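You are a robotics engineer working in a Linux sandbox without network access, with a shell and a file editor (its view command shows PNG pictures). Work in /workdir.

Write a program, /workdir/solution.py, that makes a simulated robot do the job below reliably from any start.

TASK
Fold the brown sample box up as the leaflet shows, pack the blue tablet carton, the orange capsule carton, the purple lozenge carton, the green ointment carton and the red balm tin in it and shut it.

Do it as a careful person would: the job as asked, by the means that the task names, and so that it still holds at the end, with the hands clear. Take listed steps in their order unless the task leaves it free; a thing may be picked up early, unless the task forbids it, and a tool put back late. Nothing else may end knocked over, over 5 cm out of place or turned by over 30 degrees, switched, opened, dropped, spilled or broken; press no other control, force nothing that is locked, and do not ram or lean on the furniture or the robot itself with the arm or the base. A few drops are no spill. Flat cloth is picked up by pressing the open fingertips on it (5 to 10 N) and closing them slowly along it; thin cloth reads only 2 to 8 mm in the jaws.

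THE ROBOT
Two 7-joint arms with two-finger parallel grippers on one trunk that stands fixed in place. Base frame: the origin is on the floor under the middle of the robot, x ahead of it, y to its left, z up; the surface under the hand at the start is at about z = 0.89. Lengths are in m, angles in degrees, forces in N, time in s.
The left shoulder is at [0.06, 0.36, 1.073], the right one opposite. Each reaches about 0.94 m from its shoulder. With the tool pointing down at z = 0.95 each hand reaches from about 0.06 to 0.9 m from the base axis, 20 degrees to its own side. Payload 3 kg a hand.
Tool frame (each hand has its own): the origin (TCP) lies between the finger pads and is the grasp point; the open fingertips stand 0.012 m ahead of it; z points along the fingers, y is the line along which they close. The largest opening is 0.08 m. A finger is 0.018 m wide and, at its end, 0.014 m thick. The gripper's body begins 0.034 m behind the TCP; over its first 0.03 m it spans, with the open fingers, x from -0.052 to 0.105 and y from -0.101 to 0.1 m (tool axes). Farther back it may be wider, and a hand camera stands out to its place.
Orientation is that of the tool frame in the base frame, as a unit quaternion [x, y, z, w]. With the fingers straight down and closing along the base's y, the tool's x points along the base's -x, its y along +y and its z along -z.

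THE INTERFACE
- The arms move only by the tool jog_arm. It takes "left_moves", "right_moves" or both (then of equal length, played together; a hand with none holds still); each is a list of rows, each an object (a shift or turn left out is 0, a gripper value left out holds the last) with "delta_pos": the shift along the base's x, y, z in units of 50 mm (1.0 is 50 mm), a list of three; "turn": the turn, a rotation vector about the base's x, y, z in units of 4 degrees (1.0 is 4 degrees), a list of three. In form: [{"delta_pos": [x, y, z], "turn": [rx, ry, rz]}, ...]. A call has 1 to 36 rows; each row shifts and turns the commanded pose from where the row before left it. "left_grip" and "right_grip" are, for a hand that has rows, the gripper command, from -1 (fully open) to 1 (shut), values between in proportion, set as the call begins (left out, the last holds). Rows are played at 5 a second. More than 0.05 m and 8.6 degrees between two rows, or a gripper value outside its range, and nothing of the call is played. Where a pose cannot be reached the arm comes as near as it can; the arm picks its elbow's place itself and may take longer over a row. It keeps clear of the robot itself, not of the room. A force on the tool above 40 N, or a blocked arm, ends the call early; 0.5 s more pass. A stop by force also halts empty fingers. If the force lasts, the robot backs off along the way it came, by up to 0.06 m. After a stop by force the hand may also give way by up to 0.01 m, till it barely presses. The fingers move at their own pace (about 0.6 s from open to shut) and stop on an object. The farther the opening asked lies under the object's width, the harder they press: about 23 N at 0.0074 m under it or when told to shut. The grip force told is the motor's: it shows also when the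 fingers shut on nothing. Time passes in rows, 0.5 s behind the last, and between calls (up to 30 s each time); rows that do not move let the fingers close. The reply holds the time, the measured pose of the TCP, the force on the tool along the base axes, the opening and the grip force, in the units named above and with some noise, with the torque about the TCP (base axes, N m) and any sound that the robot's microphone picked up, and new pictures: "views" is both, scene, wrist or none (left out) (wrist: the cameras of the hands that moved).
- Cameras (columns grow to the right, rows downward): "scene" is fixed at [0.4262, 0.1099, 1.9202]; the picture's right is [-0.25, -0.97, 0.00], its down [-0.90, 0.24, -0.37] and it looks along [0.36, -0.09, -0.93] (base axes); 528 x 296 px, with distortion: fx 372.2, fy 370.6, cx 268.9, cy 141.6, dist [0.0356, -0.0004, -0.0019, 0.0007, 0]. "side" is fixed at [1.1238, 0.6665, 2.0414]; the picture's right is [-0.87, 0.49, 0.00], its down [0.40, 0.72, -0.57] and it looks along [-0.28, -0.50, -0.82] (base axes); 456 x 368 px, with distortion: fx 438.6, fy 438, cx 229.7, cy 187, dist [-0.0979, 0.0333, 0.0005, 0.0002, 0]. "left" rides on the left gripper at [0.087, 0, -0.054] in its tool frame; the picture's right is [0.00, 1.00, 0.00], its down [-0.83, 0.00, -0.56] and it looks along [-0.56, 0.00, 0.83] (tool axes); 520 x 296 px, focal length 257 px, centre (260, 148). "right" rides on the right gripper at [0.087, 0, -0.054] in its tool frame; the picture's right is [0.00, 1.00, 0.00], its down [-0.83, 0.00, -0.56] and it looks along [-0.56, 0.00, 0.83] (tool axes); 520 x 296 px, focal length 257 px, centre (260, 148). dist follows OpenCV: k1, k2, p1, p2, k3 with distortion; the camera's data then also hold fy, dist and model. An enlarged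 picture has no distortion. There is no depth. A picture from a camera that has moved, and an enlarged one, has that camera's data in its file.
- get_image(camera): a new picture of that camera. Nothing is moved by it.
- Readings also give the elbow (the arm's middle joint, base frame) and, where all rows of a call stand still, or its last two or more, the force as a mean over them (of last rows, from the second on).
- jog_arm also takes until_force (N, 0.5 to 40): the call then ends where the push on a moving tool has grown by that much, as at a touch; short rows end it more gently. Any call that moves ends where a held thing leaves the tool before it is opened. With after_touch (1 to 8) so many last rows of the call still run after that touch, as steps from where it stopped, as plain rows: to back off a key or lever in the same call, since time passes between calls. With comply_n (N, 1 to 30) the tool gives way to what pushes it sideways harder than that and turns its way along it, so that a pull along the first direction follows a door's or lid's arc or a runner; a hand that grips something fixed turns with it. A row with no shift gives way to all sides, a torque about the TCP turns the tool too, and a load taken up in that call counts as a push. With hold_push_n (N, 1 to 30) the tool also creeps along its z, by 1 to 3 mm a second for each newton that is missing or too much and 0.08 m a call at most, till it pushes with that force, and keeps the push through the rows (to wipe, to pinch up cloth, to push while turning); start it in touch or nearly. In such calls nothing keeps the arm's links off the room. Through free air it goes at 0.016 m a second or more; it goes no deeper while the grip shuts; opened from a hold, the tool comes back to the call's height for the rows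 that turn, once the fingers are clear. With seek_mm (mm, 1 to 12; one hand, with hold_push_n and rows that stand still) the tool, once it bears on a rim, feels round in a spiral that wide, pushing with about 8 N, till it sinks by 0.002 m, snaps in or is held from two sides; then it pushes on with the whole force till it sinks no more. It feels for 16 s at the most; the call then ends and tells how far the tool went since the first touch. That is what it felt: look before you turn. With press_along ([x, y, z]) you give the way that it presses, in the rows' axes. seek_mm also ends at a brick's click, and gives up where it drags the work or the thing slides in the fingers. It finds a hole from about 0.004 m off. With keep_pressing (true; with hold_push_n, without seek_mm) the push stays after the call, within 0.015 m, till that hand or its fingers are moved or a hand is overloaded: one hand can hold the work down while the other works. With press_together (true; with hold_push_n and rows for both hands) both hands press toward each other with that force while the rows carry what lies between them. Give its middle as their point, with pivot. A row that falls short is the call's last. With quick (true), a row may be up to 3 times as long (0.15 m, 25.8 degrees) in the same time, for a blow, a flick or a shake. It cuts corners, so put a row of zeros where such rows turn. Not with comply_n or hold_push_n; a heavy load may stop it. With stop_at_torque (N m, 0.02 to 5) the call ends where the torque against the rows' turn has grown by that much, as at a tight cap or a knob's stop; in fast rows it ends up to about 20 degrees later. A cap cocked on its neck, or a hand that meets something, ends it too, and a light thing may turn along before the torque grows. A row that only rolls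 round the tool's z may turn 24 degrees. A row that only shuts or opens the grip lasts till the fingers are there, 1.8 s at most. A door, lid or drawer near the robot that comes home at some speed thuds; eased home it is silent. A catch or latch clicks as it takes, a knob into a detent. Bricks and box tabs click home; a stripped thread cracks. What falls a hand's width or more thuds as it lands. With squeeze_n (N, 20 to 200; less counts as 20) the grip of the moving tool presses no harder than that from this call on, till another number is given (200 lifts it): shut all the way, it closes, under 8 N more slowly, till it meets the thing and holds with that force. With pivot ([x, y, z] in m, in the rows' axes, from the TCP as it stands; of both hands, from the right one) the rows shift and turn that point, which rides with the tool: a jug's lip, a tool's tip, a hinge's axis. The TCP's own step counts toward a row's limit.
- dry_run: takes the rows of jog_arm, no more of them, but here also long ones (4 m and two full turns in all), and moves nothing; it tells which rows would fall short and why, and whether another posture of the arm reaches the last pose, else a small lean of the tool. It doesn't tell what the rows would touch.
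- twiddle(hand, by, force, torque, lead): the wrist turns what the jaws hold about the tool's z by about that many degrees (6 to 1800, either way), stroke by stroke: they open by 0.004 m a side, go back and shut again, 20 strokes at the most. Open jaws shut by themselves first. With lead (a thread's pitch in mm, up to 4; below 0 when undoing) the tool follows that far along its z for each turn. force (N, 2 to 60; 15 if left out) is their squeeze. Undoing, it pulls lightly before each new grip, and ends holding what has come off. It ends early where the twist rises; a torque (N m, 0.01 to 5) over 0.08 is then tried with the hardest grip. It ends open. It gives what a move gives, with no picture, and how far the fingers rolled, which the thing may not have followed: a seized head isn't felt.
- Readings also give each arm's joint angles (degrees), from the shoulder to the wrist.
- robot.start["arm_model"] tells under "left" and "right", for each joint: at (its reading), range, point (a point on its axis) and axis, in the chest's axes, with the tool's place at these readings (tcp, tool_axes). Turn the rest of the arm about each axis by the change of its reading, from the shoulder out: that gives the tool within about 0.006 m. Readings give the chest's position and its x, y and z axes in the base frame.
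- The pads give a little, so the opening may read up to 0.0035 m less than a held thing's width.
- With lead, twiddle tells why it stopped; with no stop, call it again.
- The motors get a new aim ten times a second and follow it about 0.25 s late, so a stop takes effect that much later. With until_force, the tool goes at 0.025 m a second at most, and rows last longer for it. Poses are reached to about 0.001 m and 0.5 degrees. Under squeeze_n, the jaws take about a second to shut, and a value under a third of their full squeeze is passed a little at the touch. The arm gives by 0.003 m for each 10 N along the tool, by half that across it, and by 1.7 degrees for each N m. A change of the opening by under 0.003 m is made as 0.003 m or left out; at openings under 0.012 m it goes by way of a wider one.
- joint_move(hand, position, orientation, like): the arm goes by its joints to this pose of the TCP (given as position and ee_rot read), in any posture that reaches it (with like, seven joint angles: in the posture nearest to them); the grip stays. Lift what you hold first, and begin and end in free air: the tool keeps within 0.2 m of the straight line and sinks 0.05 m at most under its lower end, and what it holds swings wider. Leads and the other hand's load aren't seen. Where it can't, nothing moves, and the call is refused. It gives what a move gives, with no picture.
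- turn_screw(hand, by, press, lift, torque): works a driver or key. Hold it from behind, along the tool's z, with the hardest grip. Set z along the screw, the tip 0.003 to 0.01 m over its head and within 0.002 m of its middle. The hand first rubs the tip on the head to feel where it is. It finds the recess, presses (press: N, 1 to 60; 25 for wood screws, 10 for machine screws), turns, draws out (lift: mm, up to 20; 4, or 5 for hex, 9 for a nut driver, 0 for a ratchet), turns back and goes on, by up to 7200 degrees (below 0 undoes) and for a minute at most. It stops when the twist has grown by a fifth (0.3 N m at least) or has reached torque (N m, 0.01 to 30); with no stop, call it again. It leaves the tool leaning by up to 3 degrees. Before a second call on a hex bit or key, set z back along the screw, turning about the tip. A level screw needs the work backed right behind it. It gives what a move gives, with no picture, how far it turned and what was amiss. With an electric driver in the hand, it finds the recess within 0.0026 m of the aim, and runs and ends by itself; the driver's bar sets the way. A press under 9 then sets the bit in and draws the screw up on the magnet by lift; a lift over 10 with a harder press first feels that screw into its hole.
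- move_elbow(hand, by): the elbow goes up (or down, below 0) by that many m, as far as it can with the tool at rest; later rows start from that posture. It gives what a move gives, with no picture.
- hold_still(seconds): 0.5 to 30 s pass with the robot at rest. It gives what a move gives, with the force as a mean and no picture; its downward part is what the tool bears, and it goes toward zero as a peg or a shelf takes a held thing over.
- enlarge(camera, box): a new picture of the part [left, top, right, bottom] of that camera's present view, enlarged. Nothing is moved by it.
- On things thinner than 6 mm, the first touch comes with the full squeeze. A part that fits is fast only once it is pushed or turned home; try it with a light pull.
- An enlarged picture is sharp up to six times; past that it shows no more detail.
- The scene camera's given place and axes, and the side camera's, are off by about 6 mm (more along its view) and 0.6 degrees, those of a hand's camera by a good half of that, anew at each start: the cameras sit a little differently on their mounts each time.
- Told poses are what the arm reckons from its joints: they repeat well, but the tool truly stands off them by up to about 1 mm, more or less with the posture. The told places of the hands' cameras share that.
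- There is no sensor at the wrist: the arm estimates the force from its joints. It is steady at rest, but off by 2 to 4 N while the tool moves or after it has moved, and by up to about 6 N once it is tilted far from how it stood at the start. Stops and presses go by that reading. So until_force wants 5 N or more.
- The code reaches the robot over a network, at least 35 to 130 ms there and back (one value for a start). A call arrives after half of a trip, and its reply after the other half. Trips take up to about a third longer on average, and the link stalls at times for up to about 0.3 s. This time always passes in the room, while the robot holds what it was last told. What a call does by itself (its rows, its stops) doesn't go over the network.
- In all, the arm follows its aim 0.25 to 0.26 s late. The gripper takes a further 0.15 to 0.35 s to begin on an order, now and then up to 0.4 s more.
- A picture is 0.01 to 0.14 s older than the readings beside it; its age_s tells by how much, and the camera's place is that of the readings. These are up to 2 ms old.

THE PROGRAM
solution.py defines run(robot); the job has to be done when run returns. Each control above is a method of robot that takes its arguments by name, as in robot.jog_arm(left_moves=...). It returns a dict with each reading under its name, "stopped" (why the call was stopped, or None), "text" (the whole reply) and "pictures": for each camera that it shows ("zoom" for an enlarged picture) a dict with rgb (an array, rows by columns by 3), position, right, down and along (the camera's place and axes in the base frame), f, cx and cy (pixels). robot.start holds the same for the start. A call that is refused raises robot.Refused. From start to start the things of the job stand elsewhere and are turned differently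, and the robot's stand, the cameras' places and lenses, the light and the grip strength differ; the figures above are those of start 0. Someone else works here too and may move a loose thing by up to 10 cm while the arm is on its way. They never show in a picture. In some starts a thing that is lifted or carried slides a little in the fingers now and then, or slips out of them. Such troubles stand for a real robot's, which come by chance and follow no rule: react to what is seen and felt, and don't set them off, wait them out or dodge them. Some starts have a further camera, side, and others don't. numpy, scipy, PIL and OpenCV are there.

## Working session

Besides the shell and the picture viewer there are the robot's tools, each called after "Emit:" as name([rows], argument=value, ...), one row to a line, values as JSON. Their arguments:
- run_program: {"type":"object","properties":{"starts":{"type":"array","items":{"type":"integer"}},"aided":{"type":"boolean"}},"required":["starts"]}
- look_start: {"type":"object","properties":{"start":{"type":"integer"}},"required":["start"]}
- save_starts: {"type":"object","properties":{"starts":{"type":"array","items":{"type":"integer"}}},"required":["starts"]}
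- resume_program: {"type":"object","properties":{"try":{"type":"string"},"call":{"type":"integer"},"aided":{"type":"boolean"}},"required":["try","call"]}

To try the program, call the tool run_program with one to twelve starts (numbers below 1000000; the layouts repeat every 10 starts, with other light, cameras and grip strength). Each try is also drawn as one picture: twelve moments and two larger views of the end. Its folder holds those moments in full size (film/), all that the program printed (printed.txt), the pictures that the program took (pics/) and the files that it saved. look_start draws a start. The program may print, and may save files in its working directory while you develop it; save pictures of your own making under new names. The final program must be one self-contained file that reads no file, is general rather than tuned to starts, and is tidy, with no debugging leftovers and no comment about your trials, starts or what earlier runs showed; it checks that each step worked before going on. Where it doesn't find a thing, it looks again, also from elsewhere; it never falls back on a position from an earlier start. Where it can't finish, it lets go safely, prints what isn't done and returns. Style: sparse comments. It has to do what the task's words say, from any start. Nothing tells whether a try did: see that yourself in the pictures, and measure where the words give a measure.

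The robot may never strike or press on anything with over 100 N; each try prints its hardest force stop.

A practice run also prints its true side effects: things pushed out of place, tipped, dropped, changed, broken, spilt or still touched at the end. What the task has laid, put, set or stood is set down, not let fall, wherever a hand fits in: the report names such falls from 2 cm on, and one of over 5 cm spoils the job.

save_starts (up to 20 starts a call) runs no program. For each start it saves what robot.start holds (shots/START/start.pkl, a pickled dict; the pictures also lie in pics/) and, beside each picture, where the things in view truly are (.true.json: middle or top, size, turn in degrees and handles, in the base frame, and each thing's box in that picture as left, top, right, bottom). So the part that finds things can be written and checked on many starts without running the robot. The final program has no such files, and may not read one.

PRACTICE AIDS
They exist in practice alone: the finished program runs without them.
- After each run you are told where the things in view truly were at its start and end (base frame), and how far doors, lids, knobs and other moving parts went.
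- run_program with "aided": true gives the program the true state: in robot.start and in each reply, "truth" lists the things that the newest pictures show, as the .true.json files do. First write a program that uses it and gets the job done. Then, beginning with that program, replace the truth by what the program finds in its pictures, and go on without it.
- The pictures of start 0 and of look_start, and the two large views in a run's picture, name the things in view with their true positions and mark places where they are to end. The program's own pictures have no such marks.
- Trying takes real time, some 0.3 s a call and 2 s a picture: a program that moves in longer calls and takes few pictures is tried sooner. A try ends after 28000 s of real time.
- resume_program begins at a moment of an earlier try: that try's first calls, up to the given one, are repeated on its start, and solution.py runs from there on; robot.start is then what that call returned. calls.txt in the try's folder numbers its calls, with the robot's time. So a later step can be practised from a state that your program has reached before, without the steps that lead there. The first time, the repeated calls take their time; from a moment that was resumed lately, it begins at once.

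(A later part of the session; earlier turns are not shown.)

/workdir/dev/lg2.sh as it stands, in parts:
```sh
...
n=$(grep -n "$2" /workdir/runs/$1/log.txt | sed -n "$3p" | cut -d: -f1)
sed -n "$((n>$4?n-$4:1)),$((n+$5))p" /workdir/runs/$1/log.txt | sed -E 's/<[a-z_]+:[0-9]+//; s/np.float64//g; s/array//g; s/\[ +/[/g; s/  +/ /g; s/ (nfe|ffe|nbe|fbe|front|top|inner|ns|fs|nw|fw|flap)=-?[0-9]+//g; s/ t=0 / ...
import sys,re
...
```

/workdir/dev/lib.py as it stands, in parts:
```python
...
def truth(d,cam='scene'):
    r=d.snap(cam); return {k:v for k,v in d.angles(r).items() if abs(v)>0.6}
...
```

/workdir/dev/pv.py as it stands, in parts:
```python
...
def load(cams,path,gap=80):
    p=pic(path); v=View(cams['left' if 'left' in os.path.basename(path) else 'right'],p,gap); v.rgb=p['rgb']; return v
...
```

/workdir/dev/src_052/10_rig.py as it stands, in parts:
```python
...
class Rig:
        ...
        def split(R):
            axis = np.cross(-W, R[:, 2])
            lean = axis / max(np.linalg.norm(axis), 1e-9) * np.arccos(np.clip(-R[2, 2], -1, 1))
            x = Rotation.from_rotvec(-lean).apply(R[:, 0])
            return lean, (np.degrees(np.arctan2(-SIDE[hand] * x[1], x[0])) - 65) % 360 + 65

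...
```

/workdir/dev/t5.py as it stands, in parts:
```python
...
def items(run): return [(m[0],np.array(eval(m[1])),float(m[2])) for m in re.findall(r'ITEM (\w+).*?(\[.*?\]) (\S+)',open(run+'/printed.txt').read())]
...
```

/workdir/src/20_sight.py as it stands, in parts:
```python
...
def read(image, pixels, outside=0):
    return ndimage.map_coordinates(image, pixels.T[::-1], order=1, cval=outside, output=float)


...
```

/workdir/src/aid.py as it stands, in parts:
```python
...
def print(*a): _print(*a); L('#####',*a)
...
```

```bash
cd /workdir; grep -n "LOOK" runs/053_start69/log.txt | sed -E 's/np.float64//g; s/array//g' | cut -c1-220
```

```text
8:LOOK [0.6774 0.004 ] 7.1 true at (([-1.3,  1.2]), (-0.1)) 
58:LOOK [0.6776 0.0042] 7.1 true at (([-1.5,  1. ]), (-0.1)) 
89:LOOK [0.6779 0.0052] 7.5 true at (([-0.8,  0.9]), (-0.5)) ns=83
102:LOOK [0.621  0.0401] 0.5 true at (([-1. ,  0.9]), (-0.5)) ns=81
134:LOOK [0.6187 0.0397] 0.7 true at (([-0.7,  1.3]), (-0.7)) ns=82 fs=81
164:LOOK [0.6191 0.0395] 0.5 true at (([-1.1,  0.5]), (-0.5)) ns=81 nbe=85 fs=82 fbe=86
194:LOOK [0.6193 0.0398] 1.0 true at (([-0.3,  1.2]), (-0.0)) ns=82 nfe=85 nbe=86 fs=83 ffe=85 fbe=87
231:LOOK [0.6207 0.0398] 1.1 true at (([-1.7,  0.3]), (-0.1)) front=86 top=90 inner=90 ns=87 nfe=85 nbe=87 fs=89 ffe=86 fbe=87
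250:LOOK [ 0.6247 -0.0807] -0.0 true at (([-0.7,  0.7]), (0.0)) front=87 top=90 inner=90 ns=88 nfe=85 nbe=88 fs=90 ffe=86 fbe=87
275:LOOK [ 0.6242 -0.0791] 0.2 true at (([-1.2, -0.9]), (-0.2)) front=86 top=90 inner=90 back=33 lid=10 ns=89 nfe=86 nbe=89 fs=90 ffe=86 fbe=88
294:LOOK [ 0.623  -0.0789] 0.5 true at (([-1. , -0.1]), (-0.5)) front=87 top=90 inner=90 back=5 lid=4 ns=89 nfe=86 nbe=91 fs=89 ffe=86 fbe=88
328:LOOK [ 0.6219 -0.0802] 0.7 true at (([0.1, 0.2]), (-0.7)) front=86 top=90 inner=90 back=7 lid=3 flap=56 ns=90 nfe=86 nbe=92 fs=89 ffe=86 fbe=89
356:LOOK [ 0.623  -0.0796] 0.4 true at (([-0.1, -0.4]), (-0.4)) front=86 top=90 inner=90 back=7 lid=3 flap=56 ns=90 nw=10 nfe=86 nbe=93 fs=89 ffe=86 fbe=90
387:LOOK [ 0.6237 -0.0818] 0.2 true at (([-1.7,  0.8]), (-0.2)) front=86 top=90 inner=90 back=8 lid=4 flap=56 ns=87 nw=89 nfe=86 nbe=94 fs=90 ffe=86 fbe=90
418:LOOK [ 0.6226 -0.0829] 0.3 true at (([-1.6,  0.9]), (-0.3)) front=85 top=90 inner=90 back=7 lid=5 flap=56 ns=87 nw=89 nfe=84 nbe=95 fs=89 fw=91 ffe=86 fbe=90
443:LOOK [0.6205 0.041 ] 0.1 true at (([-1.5,  0. ]), (-0.1)) front=85 top=90 inner=90 back=39 lid=8 flap=54 ns=88 nw=91 nfe=85 nbe=95 fs=90 fw=91 ffe=85 fbe=90
465:LOOK [0.62   0.0405] 0.0 true at (([-1. ,  0.5]), (-0.0)) front=85 top=90 inner=90 back=39 lid=9 flap=54 ns=89 nw=91 nfe=85 nbe=95 fs=89 fw=90 ffe=85 fbe=91
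488:LOOK [0.6209 0.0407] 0.1 true at (([-1.9,  0.4]), (-0.1)) front=86 top=90 inner=90 back=39 lid=9 flap=54 ns=88 nw=90 nfe=84 nbe=95 fs=90 fw=91 ffe=86 fbe=91
503:LOOK [0.6204 0.0408] 0.1 true at (([-1.4,  0.2]), (-0.1)) front=85 top=90 inner=90 back=39 lid=8 flap=54 ns=89 nw=91 nfe=85 nbe=95 fs=90 fw=91 ffe=85 fbe=91
526:LOOK [0.6205 0.0409] 0.1 true at (([-1.5,  0.1]), (-0.1)) front=85 top=90 inner=90 back=39 lid=8 flap=53 ns=88 nw=91 nfe=85 nbe=95 fs=90 fw=91 ffe=85 fbe=91
561:LOOK [0.6202 0.041 ] 0.1 true at (([-1.2,  0. ]), (-0.1)) front=85 top=90 inner=90 back=39 lid=8 flap=53 ns=89 nw=91 nfe=85 nbe=94 fs=89 fw=91 ffe=84 fbe=92
605:LOOK [0.6203 0.041 ] 0.2 true at (([-1.3,  0. ]), (-0.2)) front=84 top=90 inner=90 back=39 lid=8 flap=54 ns=88 nw=91 nfe=85 nbe=94 fs=89 fw=91 ffe=85 fbe=92
620:LOOK [0.6207 0.0414] 0.2 true at (([-1.7, -0.4]), (-0.2)) front=85 top=90 inner=90 back=39 lid=8 flap=54 ns=88 nw=91 nfe=85 nbe=94 fs=90 fw=91 ffe=85 fbe=92
639:LOOK [0.6203 0.0411] 0.1 true at (([-1.3, -0.1]), (-0.1)) front=85 top=90 inner=90 back=40 lid=7 flap=54 ns=89 nw=91 nfe=85 nbe=94 fs=89 fw=91 ffe=85 fbe=92
682:LOOK [0.6203 0.0411] 0.1 true at (([-1.3, -0.1]), (-0.1)) front=85 top=90 inner=90 back=40 lid=7 flap=53 ns=89 nw=91 nfe=85 nbe=94 fs=90 fw=91 ffe=85 fbe=93
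751:LOOK [0.6251 0.0484] 4.7 true at (([-1.2, -0.3]), (-0.7)) front=88 top=90 inner=90 back=32 lid=2 flap=54 ns=88 nw=90 nfe=85 nbe=94 fs=90 fw=91 ffe=85 fbe=93
767:LOOK [0.6247 0.0483] 4.6 true at (([-0.8, -0.2]), (-0.6)) front=89 top=90 inner=90 back=31 lid=3 flap=54 ns=88 nw=91 nfe=86 nbe=94 fs=89 fw=91 ffe=85 fbe=93
795:LOOK [0.6245 0.0484] 4.5 true at (([-0.6, -0.3]), (-0.5)) front=87 top=90 inner=90 back=31 lid=3 flap=54 ns=89 nw=91 nfe=85 nbe=94 fs=89 fw=91 ffe=85 fbe=93
863:LOOK [0.628  0.0466] 6.2 true at (([-1.1, -0.4]), (-0.2)) front=86 top=90 inner=90 back=33 lid=4 flap=54 ns=90 nw=92 nfe=85 nbe=94 fs=90 fw=90 ffe=86 fbe=93
887:LOOK [0.6276 0.0469] 6.1 true at (([-0.6,  0.2]), (-0.1)) front=88 top=90 inner=90 back=33 lid=4 flap=54 ns=90 nw=92 nfe=85 nbe=94 fs=89 fw=90 ffe=86 fbe=93
925:LOOK [0.6343 0.046 ] 6.6 true at (([-1.2,  1.1]), (-0.6)) front=89 top=90 inner=90 back=32 lid=5 flap=54 ns=90 nw=90 nfe=86 nbe=94 fs=89 fw=91 ffe=86 fbe=93
941:LOOK [0.6344 0.0464] 6.7 true at (([-1.3,  0.7]), (-0.7)) front=90 top=91 inner=90 back=32 lid=5 flap=54 ns=90 nw=90 nfe=86 nbe=95 fs=90 fw=90 ffe=86 fbe=93
957:LOOK [0.6341 0.0461] 6.6 true at (([-1.,  1.]), (-0.6)) front=89 top=91 inner=90 back=32 lid=5 flap=54 ns=90 nw=90 nfe=85 nbe=95 fs=90 fw=90 ffe=85 fbe=93
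979:LOOK [0.6361 0.0368] 6.8 true at (([-1.1,  0.3]), (-0.8)) front=86 top=91 inner=90 back=30 lid=4 flap=72 ns=90 nw=90 nfe=86 nbe=96 fs=89 fw=91 ffe=85 fbe=94
994:LOOK [0.6367 0.0256] 6.7 true at (([-0.6,  0.5]), (-0.7)) front=87 top=91 inner=90 back=29 lid=5 flap=72 ns=90 nw=91 nfe=86 nbe=96 fs=89 fw=90 ffe=84 fbe=94
1009:LOOK [0.6373 0.0251] 6.7 true at (([-1.3,  0.1]), (-0.7)) front=90 top=91 inner=90 back=27 lid=7 flap=32 ns=89 nw=91 nfe=85 nbe=97 fs=90 fw=92 ffe=85 fbe=95
1024:LOOK [0.6372 0.0251] 6.7 true at (([-1.2,  0. ]), (-0.7)) front=90 top=91 inner=90 back=26 lid=9 flap=32 ns=90 nw=90 nfe=86 nbe=97 fs=90 fw=92 ffe=87 fbe=95
```

```bash
cd /workdir && cat dev/r4.py dev/r5.py dev/pn.py; ls runs/053_start69 | head -80; grep -n "push_lid_up" runs/053_start69/log.txt | sed -E 's/np.float64//g; s/array//g' | cut -c1-220
```

```text
TRIES=2
TRIES=3; PROBE=True
_lock=Folding.lock_tabs
def _l(s):
    if s.rig.robot.start['left_position'][0]*1e4%10<2.5 and not hasattr(s,'_ab'):
        s._ab=1; rig=s.rig
        def astride(gap, w): return s.box.tip(np.array([48, gap / 2 - 77, w]), aim(-W, -U))
        rig.move('right', [astride(41, 32)], 41, step=4, squeeze_n=200)
        for gap, w in ((40, 24), (36, 16), (33, 10.5), (29, 7), (23, 7), (16,7)): rig.move('right', [astride(gap, w)] * 2, gap)
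        rig.wait(3)
        raise Trouble('FORCED abort of the lock')
    _lock(s)
Folding.lock_tabs=_l
import sys,glob,os,re
def pics(run):
    """call number -> picture file"""
    fs=sorted((f for f in glob.glob(f'/workdir/runs/{run}/pics/*.png') if not os.path.basename(f).startswith('000')),key=lambda f:int(os.path.basename(f).split('_')[0]))
    ns=[int(l.split()[0]) for l in open(f'/workdir/runs/{run}/log.txt') if ' PIC ' in l]
    return dict(zip(ns,fs))
if __name__=='__main__':
    import cv2,numpy as np
    ims=[]
    for a in sys.argv[2:]:
        r,ns=a.split(':')
        P=pics(r)
        for n in ns.split(','):
            im=cv2.imread(P[int(n)]); cv2.putText(im,r[-2:]+':'+n,(3,14),0,.5,(0,0,255),1); ims.append(im)
    c=int(sys.argv[1]); ims+=[ims[0]*0]*(-len(ims)%c)
    cv2.imwrite('/workdir/view/s.png',np.vstack([np.hstack(ims[i:i+c]) for i in range(0,len(ims),c)]))
calls.txt
film
film.png
log.txt
pics
posed_0393.pkl
posed_0412.pkl
posed_0439.pkl
posed_0445.pkl
posed_0466.pkl
posed_0484.pkl
posed_0503.pkl
posed_0527.pkl
posed_0533.pkl
posed_0559.pkl
posed_0578.pkl
posed_0647.pkl
posed_0666.pkl
posed_0721.pkl
posed_0751.pkl
posed_0762.pkl
printed.txt
solution.py
state_0006.pkl
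state_0043.pkl
state_0070.pkl
state_0080.pkl
state_0108.pkl
state_0134.pkl
state_0160.pkl
state_0192.pkl
state_0207.pkl
state_0228.pkl
state_0243.pkl
state_0273.pkl
state_0295.pkl
state_0322.pkl
state_0349.pkl
state_0370.pkl
state_0386.pkl
state_0405.pkl
state_0416.pkl
state_0432.pkl
state_0459.pkl
state_0496.pkl
state_0507.pkl
state_0520.pkl
state_0552.pkl
state_0608.pkl
state_0620.pkl
state_0640.pkl
state_0698.pkl
state_0714.pkl
state_0744.pkl
state_0755.pkl
state_0766.pkl
state_0776.pkl
state_0786.pkl
state_0796.pkl
state_0806.pkl
truth.pkl
256:211 t=474 hold_wall:1124<push_lid_up:1142 | R [-45.  -70.2  25. ] F[-1 -2  1] o35.8 g0
258:213 t=477 push_lid_up:1143<fold_back_wall:1175 | R [-45.  -72.6  24.7] F[-1  0  0] o9.1 g44
259:214 t=479 push_lid_up:1144<fold_back_wall:1175 | L [-45.1 292.7   9.6] F[ 1  3 -2] o0.0 g35
260:215 t=480 push_lid_up:1145<fold_back_wall:1175 | L [-45.  294.2  38.7] F[ 2  3 -3] o0.0 g35 | R [-45.2 -70.6  25. ] F[-2 -3 -2] o9.3 g45
261:216 t=481 push_lid_up:1146<fold_back_wall:1175 | R [-45.4 -70.5  24.5] F[-2 -5  8] o9.3 g45
262:217 t=487 push_lid_up:1147<fold_back_wall:1175 | L [-44.7  53.5 200.6] F[ 1  2 -1] o0.0 g34
263:218 t=489 _w:1580<push_lid_up:1148 | L [-44.9  53.7 200.8] F[ 1  2 -1] o0.0 g35 | R [-45.5 -70.1  24.1] F[-1 -4  8] o9.3 g45
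264:219 t=492 push_lid_up:1149<fold_back_wall:1175 | L [-45.2 237.9 122.3] F[ 1  1 -2] o0.0 g34
265:220 t=494 push_lid_up:1151<fold_back_wall:1175 | L [-44.4 308.2 121.7] F[ 2  1 -3] o0.0 g35
266:221 t=496 push_lid_up:1152<fold_back_wall:1175 | L [-74.9 474.3 218.8] F[ 1  1 -2] o0.0 g35
267:222 t=498 push_lid_up:1153<fold_back_wall:1175 | R [-45.4 -70.   24.3] F[-1 -2 -2] o9.1 g45
268:223 t=498 push_lid_up:1155<fold_back_wall:1175 | R [-45.7 -70.6  24.5] F[-1 -2 -2] o9.1 g45
269:224 t=500 release:893<push_lid_up:1156 | R [-45.7 -70.6  24.5] F[-1 -2 -2] o30.2 g0
270:225 t=501 release:894<push_lid_up:1156 | R [-45.5 -70.1  84.4] F[ 0 -2 -2] o30.2 g0
424:353 t=778 hold_wall:1124<push_lid_up:1142 | R [-44.9 -70.7  24.8] F[0 0 0] o36.3 g0
426:355 t=781 push_lid_up:1143<fold_lid:1186 | R [-44.3 -73.4  24.8] F[0 0 0] o9.1 g45
427:356 t=783 push_lid_up:1144<fold_lid:1186 | L [-44.9 254.3   9.8] F[ 2  2 -2] o0.0 g21
428:357 t=784 push_lid_up:1145<fold_lid:1186 | L [-44.8 256.   29.2] F[ 3  0 -3] o0.0 g20 | R [-44.  -71.6  25. ] F[ 0 -3  0] o9.1 g44
429:358 t=785 push_lid_up:1146<fold_lid:1186 | R [-44.5 -71.4  24.4] F[ 0 -4 11] o9.3 g45
430:359 t=791 push_lid_up:1147<fold_lid:1186 | L [-46.1  60.  162.8] F[ 2  3 -3] o0.0 g21
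431:360 t=799 _w:1580<push_lid_up:1148 | L [-46.   60.4 163. ] F[ 2  2 -3] o0.0 g21 | R [-44.8 -71.2  24. ] F[ 1 -2  9] o9.3 g45
432:361 t=803 push_lid_up:1149<fold_lid:1186 | L [-46.5 208.5  96.7] F[ 0  2 -2] o0.0 g22
433:362 t=804 push_lid_up:1151<fold_lid:1186 | L [-45.3 279.5  97.5] F[ 1  2 -3] o0.0 g21
434:363 t=807 push_lid_up:1152<fold_lid:1186 | L [-70.8 477.5 219.8] F[ 1  1 -2] o0.0 g20
435:364 t=808 push_lid_up:1153<fold_lid:1186 | R [-44.5 -70.8  24. ] F[-1 -2  1] o9.1 g45
436:365 t=812 push_lid_up:1155<fold_lid:1186 | R [-44.4 -70.2  24.2] F[ 0 -1 -1] o9.1 g44
437:366 t=813 release:893<push_lid_up:1156 | R [-44.3 -70.2  24.3] F[ 0 -2 -2] o30.2 g0
438:367 t=814 release:894<push_lid_up:1156 | R [-44.1 -70.5  84.5] F[ 2  0 -4] o30.2 g0
```

```bash
cd /workdir && for s in 60 63 67; do echo == $s; grep -n "tuck_lid_in\|#####.*lid\|#####.*again" runs/053_start$s/log.txt | tail -75 | sed -E 's/np.float64//g; s/array//g; s/<[a-z_]+:[0-9]+//; s/\[ +/[/g; s/  +/ /g' | grep -v PIC | cut -c1-170 | tail -42; done; python3 - <<'E'
import pickle
T=pickle.load(open('/workdir/runs/053_start69/truth.pkl','rb'))
n,c,t=T[60]
for k,v in t.items(): print(k,v)
E
```

```text
== 60
831:##### Trying again: the purple lozenge carton is not between the fingers
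855:##### Trying again: the green ointment carton is not between the fingers
886:##### Trying again: the green ointment carton is not between the fingers
917:##### Trying again: the green ointment carton is not between the fingers
952:##### Trying again: the green ointment carton is not between the fingers
987:##### Trying again: the green ointment carton is not between the fingers
1022:##### Trying again: the green ointment carton is not between the fingers
1057:##### Trying again: the green ointment carton is not between the fingers
1085:##### Trying again: forced
1223:##### Trying again: the purple lozenge carton is not to be seen
1245:##### Trying again: the purple lozenge carton is not between the fingers
1285:##### Trying again: forced
1349:##### Trying again: forced
1364:961 t=1771 approach:767 | L [0.6 254.2 89. ] F[1 1 3] o71.7 g0 | R [-0.5 -114.5 82.7] F[1 1 1] o50.0 g0
1369:964 t=1772 tuck_lid_in:1217 | R [1.1 -66.1 77.6] F[0 -1 -2] o50.0 g0
1370:965 t=1773 press:865 | R [0.8 -65.6 63.9] F[4 0 1] o50.0 g0
1371:966 t=1775 press:867 | R [0.9 -67.4 58.1] F[2 -1 18] o50.0 g0
1372:967 t=1775 press:869 | R [1. -67.3 58.1] F[2 -1 18] o50.0 g0
1373:968 t=1783 tuck_lid_in:1219 | L [4.7 66.8 99.1] F[2 2 7] o72.9 g2
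1375:##### Trying again: stopped in row 34 (left hand): the force on the tool passed its limit at 46 N (the readings are from after the stop); the commanded pose is now t
1385:976 t=1800 approach:767 | L [-0.4 254.4 89.3] F[1 1 4] o71.9 g0 | R [-0.2 -115.1 82.6] F[3 0 -2] o49.9 g0
1390:979 t=1801 tuck_lid_in:1217 | R [0.1 -66.3 77.3] F[1 0 0] o49.9 g0
1391:980 t=1802 press:865 | R [0.8 -65.6 64. ] F[0 -2 1] o49.9 g0
1392:981 t=1803 press:867 | R [0.3 -66.6 57.9] F[4 -2 23] o49.9 g0
1393:982 t=1804 press:869 | R [0.3 -66.7 57.9] F[4 -2 23] o49.9 g0
1394:983 t=1810 tuck_lid_in:1219 | L [6.2 74.7 113.5] F[1 2 5] o72.1 g0
1396:##### Trying again: stopped in row 30 (left hand): the force on the tool passed its limit at 47 N (the readings are from after the stop); the commanded pose is now t
1406:991 t=1827 approach:767 | L [1. 254.2 87.7] F[1 1 4] o72.1 g0 | R [0.3 -114.4 82. ] F[2 0 1] o49.9 g0
1411:994 t=1829 tuck_lid_in:1217 | R [-0.1 -66. 77.1] F[1 -1 0] o49.9 g0
1412:995 t=1829 press:865 | R [-0.2 -65.8 63.9] F[1 -1 -1] o49.9 g0
1413:996 t=1831 press:867 | R [0.2 -66.8 57.8] F[1 0 17] o49.9 g0
1414:997 t=1832 press:869 | R [0.3 -66.8 57.8] F[1 0 17] o49.9 g0
1415:998 t=1838 tuck_lid_in:1219 | L [5.9 74. 114.2] F[1 1 5] o72.2 g0
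1417:##### Trying again: stopped in row 31 (left hand): the force on the tool passed its limit at 43 N (the readings are from after the stop); the commanded pose is now t
1427:1006 t=1855 approach:767 | L [-0.9 254.1 87.2] F[1 1 2] o72.1 g0 | R [-0.6 -114.4 82.6] F[2 2 0] o49.9 g0
1432:1009 t=1857 tuck_lid_in:1217 | R [-0.3 -66.3 77.3] F[3 1 1] o49.9 g0
1433:1010 t=1858 press:865 | R [0.1 -66.1 63.7] F[2 -2 1] o49.9 g0
1434:1011 t=1859 press:867 | R [0.7 -65.8 57.7] F[2 0 18] o49.9 g0
1435:1012 t=1860 press:869 | R [0.8 -65.8 57.7] F[2 0 18] o49.9 g0
1436:1013 t=1866 tuck_lid_in:1219 | L [6.9 74.8 113.2] F[0 2 3] o72.1 g0
1438:##### Trying again: stopped in row 30 (left hand): the force on the tool passed its limit at 42 N (the readings are from after the stop); the commanded pose is now t
1450:##### Stopped: it did not work in 4 tries. Not done: shutting the lid.
== 63
612:##### Trying again: forced
700:##### Trying again: forced
739:##### Trying again: forced
823:##### Trying again: forced
878:##### Trying again: forced
952:##### Trying again: forced
1057:845 t=1888 approach:767 | L [0.1 253.7 88.7] F[1 0 1] o71.9 g0 | R [-0.9 -114.3 82. ] F[0 0 1] o49.9 g0
1062:848 t=1889 tuck_lid_in:1217 | R [0.6 -65.6 77.7] F[0 -1 1] o49.9 g0
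1063:849 t=1890 press:865 | R [0.8 -66.3 64.5] F[0 1 2] o49.9 g0
1064:850 t=1891 press:867 | R [0.7 -67.4 58. ] F[1 -2 19] o49.9 g0
1065:851 t=1892 press:869 | R [0.6 -67.8 58. ] F[1 -2 19] o49.9 g0
1066:852 t=1900 tuck_lid_in:1219 | L [-0.3 53.1 68.7] F[2 0 2] o71.9 g0
1067:853 t=1900 tuck_lid_in:1219 | L [-1.1 48. 67.4] F[0 1 2] o71.9 g0
1068:854 t=1906 _w:1580 | L [-1. 48.1 67.3] F[0 1 2] o71.9 g0 | R [0.6 -67.8 58. ] F[0 -1 20] o49.9 g0
1069:855 t=1907 _w:1586 | R [0.1 -66.3 63.1] F[0 1 2] o49.9 g0
1070:856 t=1910 _w:1586 | R [0.1 -154. 81.9] F[0 0 1] o49.9 g0
1071:857 t=1913 _w:1587 | L [0.4 41.6 43.7] F[-3 2 11] o71.9 g0
1072:858 t=1924 _w:1587 | L [0.5 41.5 43.6] F[-1 1 10] o72.2 g0 | R [0. -153.8 82. ] F[1 0 1] o49.9 g0
1073:859 t=1926 _w:1589 | L [0.5 41.6 44.8] F[0 -2 2] o80.0 g0
1076:##### Trying again: FORCED lid with flap outside
1086:869 t=1945 approach:767 | L [0.6 253.1 88.1] F[-1 0 2] o71.9 g0 | R [0. -114.3 81.8] F[0 0 1] o49.9 g0
1091:872 t=1946 tuck_lid_in:1217 | R [0.3 -66.7 77.4] F[1 -1 2] o49.9 g0
1092:873 t=1947 press:865 | R [0.1 -66.3 63.5] F[0 1 2] o49.9 g0
1093:874 t=1948 press:867 | R [0.3 -67.8 57.8] F[0 -1 18] o49.9 g0
1094:875 t=1949 press:869 | R [0.3 -67.9 57.8] F[0 -1 18] o49.9 g0
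1095:876 t=1956 tuck_lid_in:1219 | L [4. 67.2 105.1] F[2 0 5] o72.2 g0
1097:##### Trying again: stopped in row 33 (left hand): the force on the tool passed its limit at 44 N (the readings are from after the stop); the commanded pose is now t
1107:884 t=1973 approach:767 | L [0.4 254.3 88.7] F[0 -2 2] o71.9 g0 | R [-0.3 -114. 82.7] F[1 0 0] o49.9 g0
1112:887 t=1974 tuck_lid_in:1217 | R [0.2 -66. 78. ] F[-1 0 1] o49.9 g0
1113:888 t=1975 press:865 | R [0.1 -66.5 63.8] F[1 1 1] o49.9 g0
1114:889 t=1976 press:867 | R [0.7 -67.3 57.8] F[1 0 19] o49.9 g0
1115:890 t=1977 press:869 | R [0.8 -67.4 57.8] F[1 0 19] o49.9 g0
1116:891 t=1984 tuck_lid_in:1219 | L [3.3 66. 103.3] F[-1 -2 5] o72.2 g1
1118:##### Trying again: stopped in row 33 (left hand): the force on the tool passed its limit at 43 N (the readings are from after the stop); the commanded pose is now t
1128:899 t=2001 approach:767 | L [0. 254.8 89.4] F[0 0 2] o71.9 g0 | R [0.3 -113.6 82.1] F[1 0 1] o49.9 g0
1133:902 t=2003 tuck_lid_in:1217 | R [0.1 -66.4 78.3] F[0 -1 1] o49.9 g0
1134:903 t=2004 press:865 | R [-0. -66.6 63.7] F[1 1 1] o49.9 g0
1135:904 t=2005 press:867 | R [0.3 -67.8 57.9] F[0 0 20] o49.9 g0
1136:905 t=2006 press:869 | R [0.3 -67.8 57.8] F[0 0 20] o49.9 g0
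1137:906 t=2013 tuck_lid_in:1219 | L [4.8 66.1 104.7] F[1 0 6] o72.2 g1
1139:##### Trying again: stopped in row 33 (left hand): the force on the tool passed its limit at 45 N (the readings are from after the stop); the commanded pose is now t
1151:##### Stopped: it did not work in 4 tries. Not done: shutting the lid.
== 67
430:##### Trying again: forced
539:##### Trying again: forced
631:##### Trying again: forced
717:##### Trying again: forced
773:##### Trying again: forced
868:##### Trying again: forced
936:746 t=1726 approach:767 | L [-0.3 253.2 88.9] F[3 -2 0] o72.0 g0 | R [0.2 -114.1 82.3] F[0 0 2] o50.1 g0
941:749 t=1727 tuck_lid_in:1217 | R [0.1 -66.6 77.1] F[0 0 3] o50.1 g0
942:750 t=1728 press:865 | R [-0.1 -66.4 64.1] F[0 1 4] o50.1 g0
943:751 t=1729 press:867 | R [-0.3 -66.7 55.9] F[0 2 20] o49.8 g0
944:752 t=1730 press:869 | R [-0.3 -66.7 55.9] F[0 3 20] o49.8 g0
945:753 t=1737 tuck_lid_in:1219 | L [1.6 63.1 97.6] F[3 -2 5] o72.2 g1
947:##### Trying again: stopped in row 35 (left hand): the force on the tool passed its limit at 48 N (the readings are from after the stop); the commanded pose is now th
958:762 t=1756 approach:767 | L [-0.8 254.2 87.7] F[3 -1 0] o72.0 g0 | R [-0.5 -114.1 81.7] F[0 1 3] o50.1 g0
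963:765 t=1758 tuck_lid_in:1217 | R [0.5 -66.1 78.7] F[0 0 3] o50.1 g0
964:766 t=1758 press:865 | R [0.3 -66.1 64.3] F[0 0 3] o50.1 g0
965:767 t=1760 press:867 | R [0.6 -67.1 58.2] F[1 0 23] o50.1 g0
966:768 t=1761 press:869 | R [1.3 -67.6 58. ] F[1 1 23] o50.1 g0
967:769 t=1767 tuck_lid_in:1219 | L [6.2 75.5 113.9] F[3 3 1] o72.0 g0
969:##### Trying again: stopped in row 31 (left hand): the force on the tool passed its limit at 43 N (the readings are from after the stop); the commanded pose is now th
979:777 t=1784 approach:767 | L [0. 253.8 87.4] F[3 -3 -1] o72.0 g0 | R [-0.1 -114.4 81.6] F[0 1 2] o50.1 g0
984:780 t=1786 tuck_lid_in:1217 | R [0.2 -65.7 77.9] F[1 -1 2] o50.1 g0
985:781 t=1786 press:865 | R [0.4 -66.2 64.1] F[-2 1 4] o50.1 g0
986:782 t=1788 press:867 | R [0.9 -66.5 58.3] F[-2 0 22] o50.1 g0
987:783 t=1789 press:869 | R [0.5 -66.9 58.2] F[-2 0 23] o50.1 g0
988:784 t=1795 tuck_lid_in:1219 | L [5.8 72.6 112.4] F[2 0 1] o72.0 g0
990:##### Trying again: stopped in row 31 (left hand): the force on the tool passed its limit at 43 N (the readings are from after the stop); the commanded pose is now th
1000:792 t=1812 approach:767 | L [0.6 254.3 87. ] F[1 -1 -1] o72.0 g0 | R [-0.1 -114.3 82.3] F[1 0 4] o50.1 g0
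1005:795 t=1814 tuck_lid_in:1217 | R [-0.4 -66.3 77.6] F[0 0 3] o50.1 g0
1006:796 t=1815 press:865 | R [-0.2 -66.3 64.6] F[0 0 3] o50.1 g0
1007:797 t=1816 press:867 | R [0.1 -66.1 58.1] F[0 0 22] o50.1 g0
1008:798 t=1817 press:869 | R [0.1 -66.2 58.1] F[0 0 21] o50.1 g0
1009:799 t=1824 tuck_lid_in:1219 | L [5.2 73.4 114. ] F[3 -1 4] o72.2 g1
1011:##### Trying again: stopped in row 30 (left hand): the force on the tool passed its limit at 42 N (the readings are from after the stop); the commanded pose is now t
1023:##### Stopped: it did not work in 4 tries. Not done: shutting the lid.
brown sample box {'name': 'brown sample box', 'centre': [0.622, -0.081, 0.892], 'size': [0.193, 0.148, 0.003], 'yaw': 0.0, 'tilt': 0, 'foot_top_z': [0.89, 0.893]}
blue tablet carton {'name': 'blue tablet carton', 'centre': [0.674, -0.302, 0.903], 'size': [0.072, 0.042, 0.019], 'yaw': -89.0, 'tilt': 0, 'foot_top_z': [0.894, 0.913]}
inside {'name': 'brown sample box inside', 'top': [0.622, -0.08, 0.893], 'size': [0.166, 0.111], 'yaw': 0.0}
orange capsule carton {'name': 'orange capsule carton', 'centre': [0.749, -0.3, 0.903], 'size': [0.072, 0.042, 0.019], 'yaw': -89.0, 'tilt': 0, 'foot_top_z': [0.894, 0.913]}
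purple lozenge carton {'name': 'purple lozenge carton', 'centre': [0.8, 0.541, 0.899], 'size': [0.066, 0.038, 0.018], 'yaw': 180.0, 'tilt': 0, 'foot_top_z': [0.89, 0.908]}
green ointment carton {'name': 'green ointment carton', 'centre': [0.692, 0.439, 0.9], 'size': [0.095, 0.027, 0.02], 'yaw': 179.0, 'tilt': 0, 'foot_top_z': [0.89, 0.91]}
red balm tin {'name': 'red balm tin', 'centre': [0.824, -0.299, 0.903], 'size': [0.047, 0.047, 0.019], 'yaw': -89.0, 'tilt': 0, 'foot_top_z': [0.894, 0.913]}
lid {'name': 'brown sample box lid', 'centre': [0.622, 0.107, 0.912], 'moves': 'turns', 'axis': [1.0, 0.0, 0.0], 'pivot': [0.622, 0.039, 0.897], 'now': 4.8, 'shut_open': [90.0, 0.0]}
back wall {'name': 'brown sample box back wall', 'centre': [0.622, 0.016, 0.894], 'moves': 'turns', 'axis': [1.0, 0.0, 0.0], 'pivot': [0.622, -0.007, 0.891], 'now': 7.2, 'shut_open': [90.0, 0.0]}
left back ear {'name': 'brown sample box left back ear', 'centre': [0.552, -0.008, 0.915], 'handles': [[0.572, -0.006, 0.906]], 'moves': 'turns', 'axis': [0.01, 0.0, -1.0], 'pivot': [0.525, -0.01, 0.916], 'now': 84.4, 'shut_open': [90.0, 0.0]}
right lid wing {'name': 'brown sample box right lid wing', 'centre': [0.732, 0.11, 0.913], 'handles': [[0.745, 0.12, 0.915]], 'moves': 'turns', 'axis': [0.0, -0.98, -0.21], 'pivot': [0.714, 0.107, 0.912], 'now': 0.4, 'shut_open': [90.0, 0.0]}
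left lid wing {'name': 'brown sample box left lid wing', 'centre': [0.531, 0.106, 0.93], 'handles': [[0.531, 0.114, 0.945]], 'moves': 'turns', 'axis': [0.0, 0.98, 0.21], 'pivot': [0.53, 0.107, 0.912], 'now': 92.0, 'shut_open': [90.0, 0.0]}
lid flap {'name': 'brown sample box lid flap', 'centre': [0.622, 0.182, 0.944], 'handles': [[0.622, 0.186, 0.955]], 'moves': 'turns', 'axis': [1.0, 0.0, 0.0], 'pivot': [0.622, 0.174, 0.926], 'now': 55.1, 'shut_open': [90.0, 0.0]}
right back ear {'name': 'brown sample box right back ear', 'centre': [0.692, -0.009, 0.915], 'handles': [[0.672, -0.007, 0.911]], 'moves': 'turns', 'axis': [0.02, 0.0, 1.0], 'pivot': [0.719, -0.011, 0.916], 'now': 85.3, 'shut_open': [90.0, 0.0]}
left side {'name': 'brown sample box left side', 'centre': [0.525, -0.081, 0.915], 'moves': 'turns', 'axis': [0.0, 1.0, 0.0], 'pivot': [0.525, -0.081, 0.892], 'now': 89.4, 'shut_open': [90.0, 0.0]}
right side {'name': 'brown sample box right side', 'centre': [0.719, -0.081, 0.915], 'moves': 'turns', 'axis': [0.0, -1.0, 0.0], 'pivot': [0.718, -0.081, 0.892], 'now': 89.1, 'shut_open': [90.0, 0.0]}
```

```bash
cd /workdir && grep -h "#####" runs/05[123]_*/log.txt | sed -E 's/\(the readings.*//; s/row [0-9]+/row N/; s/at [0-9]+ N/at N/; s/\[.*//' | sort | uniq -c | sort -rn | head -40; head -c 900 runs/053_start60/calls.txt; echo; python3 - <<'E'
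import glob,re,collections
S=collections.defaultdict(list)
for f in sorted(glob.glob('/workdir/runs/053_*/log.txt')):
    L=open(f).read().split('\n'); last=None; ctx=None
    for i,l in enumerate(L):
        m=re.match(r'(\d+) t=\d+ (\S+)',l)
        if m and 'PIC' not in l: ctx=m.group(2)
        if m and 'PIC' in l: last=l.split('PIC ')[1].split()[0]; n=m.group(1)
        m=re.match(r'\s+overhang n=(\d+) beyond=(\S+) on=(\S+)',l)
        if m: S[(re.sub(r':\d+','',ctx),last)].append((int(m.group(1)),float(m.group(2)),float(m.group(3)),f[-10:-8],n))
for k,v in S.items():
    print(k,len(v),'n',min(x[0] for x in v),max(x[0] for x in v),'worst beyond',sorted(v,key=lambda x:-x[1])[:4],'least on',sorted([x for x in v if x[0]>20],key=lambda x:x[2])[:2])
E
```

```text
     55 ##### Trying again: forced
     22 ##### Trying again: stopped in row N (left hand): the force on the tool passed its limit at N 
     19 ##### Trying again: the purple lozenge carton is not between the fingers
     18 ##### Trying again: the green ointment carton is not between the fingers
     17 ##### STOWED blue tablet carton
     16 ##### STOWED orange capsule carton
     15 ##### STOWED purple lozenge carton
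     15 ##### FORCED drop green ointment carton 
     14 ##### STOWED red balm tin
     12 ##### STOWED green ointment carton
     11 ##### FORCED drop orange capsule carton 
     10 ##### Trying again: the box is not where it was
     10 ##### The box is folded, packed and shut.
     10 ##### FORCED drop red balm tin 
     10 ##### FORCED drop blue tablet carton 
      9 ##### Trying again: stopped in row N (right hand): the held thing left the tool; the commanded pose is now the measured one
      9 ##### FORCED drop purple lozenge carton 
      8 ##### Trying again: the box is out of reach
      8 ##### Trying again: stopped in row N (left hand): the held thing left the tool; the commanded pose is now the measured one
      7 ##### Stopped: it did not work in 4 tries. Not done: shutting the lid.
      5 ##### Trying again: stopped in row N (right hand): the force on the tool passed its limit at N 
      4 ##### Trying again: something is in the way of the red balm tin
      3 ##### Trying again: the purple lozenge carton is not where it seems to be
      3 ##### Trying again: the orange capsule carton is not between the fingers
      3 ##### Trying again: FORCED abort of the lock
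      3 ##### Stopped: it did not work in 2 tries. Not done: packing, shutting the lid.
      3 ##### GAVE UP red balm tin False False
      3 ##### GAVE UP green ointment carton False True
      2 ##### Trying again: the red balm tin is out of reach
      2 ##### Trying again: the red balm tin is not where it seems to be
      2 ##### Trying again: the green ointment carton is not where it seems to be
      2 ##### Trying again: FORCED lid with flap outside
      2 ##### Stopped: the green ointment carton could not be brought near. Not done: finding the things, the side walls, the ears, the front wall, the lid's flap and wings, the back wall, packing, shutting the lid.
      2 ##### Stopped: it did not work in 2 tries. Not done: the side walls, the ears, the front wall, the lid's flap and wings, the back wall, packing, shutting the lid.
      2 ##### GAVE UP purple lozenge carton False False
      1 ##### Trying again: the red balm tin is not between the fingers
      1 ##### Trying again: the purple lozenge carton is not to be seen
      1 ##### Trying again: the blue tablet carton is not between the fingers
      1 ##### Trying again: something is in the way of the orange capsule carton
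      1 ##### Trying again: something is in the way of the green ointment carton
1 4.8 s jog_arm
2 4.8 s get_image
3 5.0 s get_image
4 10.1 s jog_arm
5 10.2 s get_image
6 10.3 s get_image
7 13.2 s jog_arm
8 13.3 s get_image
9 15.5 s jog_arm
10 15.6 s get_image
11 17.8 s jog_arm
12 17.8 s get_image
13 20.9 s jog_arm
14 21.0 s get_image
15 24.0 s jog_arm
16 24.0 s get_image
17 30.7 s jog_arm
18 30.8 s get_image
19 32.5 s jog_arm
20 33.7 s jog_arm
21 35.3 s jog_arm
22 37.1 s jog_arm
23 38.3 s jog_arm
24 42.5 s jog_arm
25 43.5 s jog_arm
26 46.0 s jog_arm
27 47.1 s jog_arm
28 48.7 s jog_arm
29 50.6 s jog_arm
30 50.7 s get_image
31 54.3 s jog_arm
32 54.4 s get_image
33 56.4 s jog_arm
34 57.7 s jog_arm
35 59.3 s jog_arm
36 60.5 s jog_arm
37 61.6 s jog_arm
38 66.8 s jog_arm
39 67.7 s jog_arm
40 70.2 s jog_arm
41 71.4 s jog_arm
42 72.9 s jog_arm
43 74.9 s jog_arm
44 75.0 s get_image
45 83.3 s jog_arm
46 85.9 s jog_arm
47 86.0 s get_image
48 86.1 s get_image
49 88.3 s joint_mo
('approach<hold', 'right') 70 n 35 232 worst beyond [(41, 0.2, 0.8, '60', '305'), (50, 0.18, 0.82, '63', '356'), (49, 0.12, 0.88, '63', '334'), (35, 0.11, 0.89, '66', '296')] least on [(41, 0.2, 0.8, '60', '305'), (50, 0.18, 0.82, '63', '356')]
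('approach<hold', 'left') 70 n 74 203 worst beyond [(98, 0.0, 1.0, '60', '52'), (94, 0.0, 1.0, '60', '70'), (98, 0.0, 1.0, '60', '106'), (77, 0.0, 1.0, '60', '134')] least on [(138, 0.0, 0.97, '68', '246'), (137, 0.0, 0.97, '69', '246')]
('approach<slide', 'right') 19 n 71 84 worst beyond [(74, 0.0, 1.0, '60', '96'), (72, 0.0, 0.86, '60', '228'), (72, 0.0, 1.0, '61', '109'), (74, 0.0, 1.0, '61', '236')] least on [(72, 0.0, 0.86, '60', '228'), (74, 0.0, 1.0, '60', '96')]
('approach<roll_front_wall', 'left') 9 n 66 74 worst beyond [(73, 0.0, 1.0, '60', '186'), (70, 0.0, 1.0, '61', '199'), (74, 0.0, 1.0, '62', '182'), (66, 0.0, 1.0, '63', '215')] least on [(73, 0.0, 1.0, '60', '186'), (70, 0.0, 1.0, '61', '199')]
('approach<roll_front_wall', 'right') 9 n 109 121 worst beyond [(121, 0.0, 1.0, '60', '187'), (109, 0.0, 1.0, '61', '200'), (116, 0.0, 1.0, '62', '183'), (113, 0.0, 1.0, '63', '216')] least on [(121, 0.0, 1.0, '60', '187'), (109, 0.0, 1.0, '61', '200')]
('approach<seat_front_wall', 'right') 9 n 138 249 worst beyond [(178, 0.0, 1.0, '60', '223'), (249, 0.0, 1.0, '61', '231'), (145, 0.0, 1.0, '62', '214'), (145, 0.0, 1.0, '63', '252')] least on [(178, 0.0, 1.0, '60', '223'), (249, 0.0, 1.0, '61', '231')]
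('approach<hold_wall', 'right') 27 n 123 146 worst beyond [(128, 0.0, 1.0, '60', '238'), (126, 0.0, 1.0, '60', '259'), (128, 0.0, 1.0, '60', '358'), (130, 0.0, 1.0, '61', '246')] least on [(128, 0.0, 1.0, '60', '238'), (126, 0.0, 1.0, '60', '259')]
('approach<hold_wall', 'left') 27 n 84 147 worst beyond [(147, 0.0, 1.0, '60', '239'), (119, 0.0, 1.0, '60', '260'), (138, 0.0, 1.0, '60', '359'), (131, 0.0, 1.0, '61', '247')] least on [(147, 0.0, 1.0, '60', '239'), (119, 0.0, 1.0, '60', '260')]
('carry<_c', 'right') 27 n 31 171 worst beyond [(56, 0.0, 1.0, '60', '409'), (31, 0.0, 1.0, '60', '478'), (171, 0.0, 1.0, '60', '801'), (56, 0.0, 1.0, '61', '477')] least on [(159, 0.0, 0.91, '66', '833'), (161, 0.0, 0.92, '66', '869')]
('approach<tuck_lid_in', 'right') 30 n 185 203 worst beyond [(188, 0.47, 0.53, '69', '768'), (187, 0.44, 0.55, '69', '778'), (192, 0.43, 0.54, '65', '1037'), (190, 0.43, 0.54, '65', '1047')] least on [(188, 0.47, 0.53, '69', '768'), (192, 0.43, 0.54, '65', '1037')]
('approach<tuck_lid_in', 'left') 30 n 95 249 worst beyond [(199, 1.0, 0.0, '65', '1048'), (154, 0.75, 0.25, '65', '1058'), (225, 0.67, 0.13, '69', '789'), (181, 0.64, 0.27, '69', '799')] least on [(199, 1.0, 0.0, '65', '1048'), (225, 0.67, 0.13, '69', '789')]
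('carry<_c', 'left') 18 n 64 219 worst beyond [(64, 0.41, 0.59, '61', '674'), (64, 0.41, 0.59, '61', '709'), (219, 0.21, 0.27, '62', '691'), (163, 0.08, 0.92, '61', '601')] least on [(112, 0.0, 0.0, '65', '702'), (219, 0.21, 0.27, '62', '691')]
```

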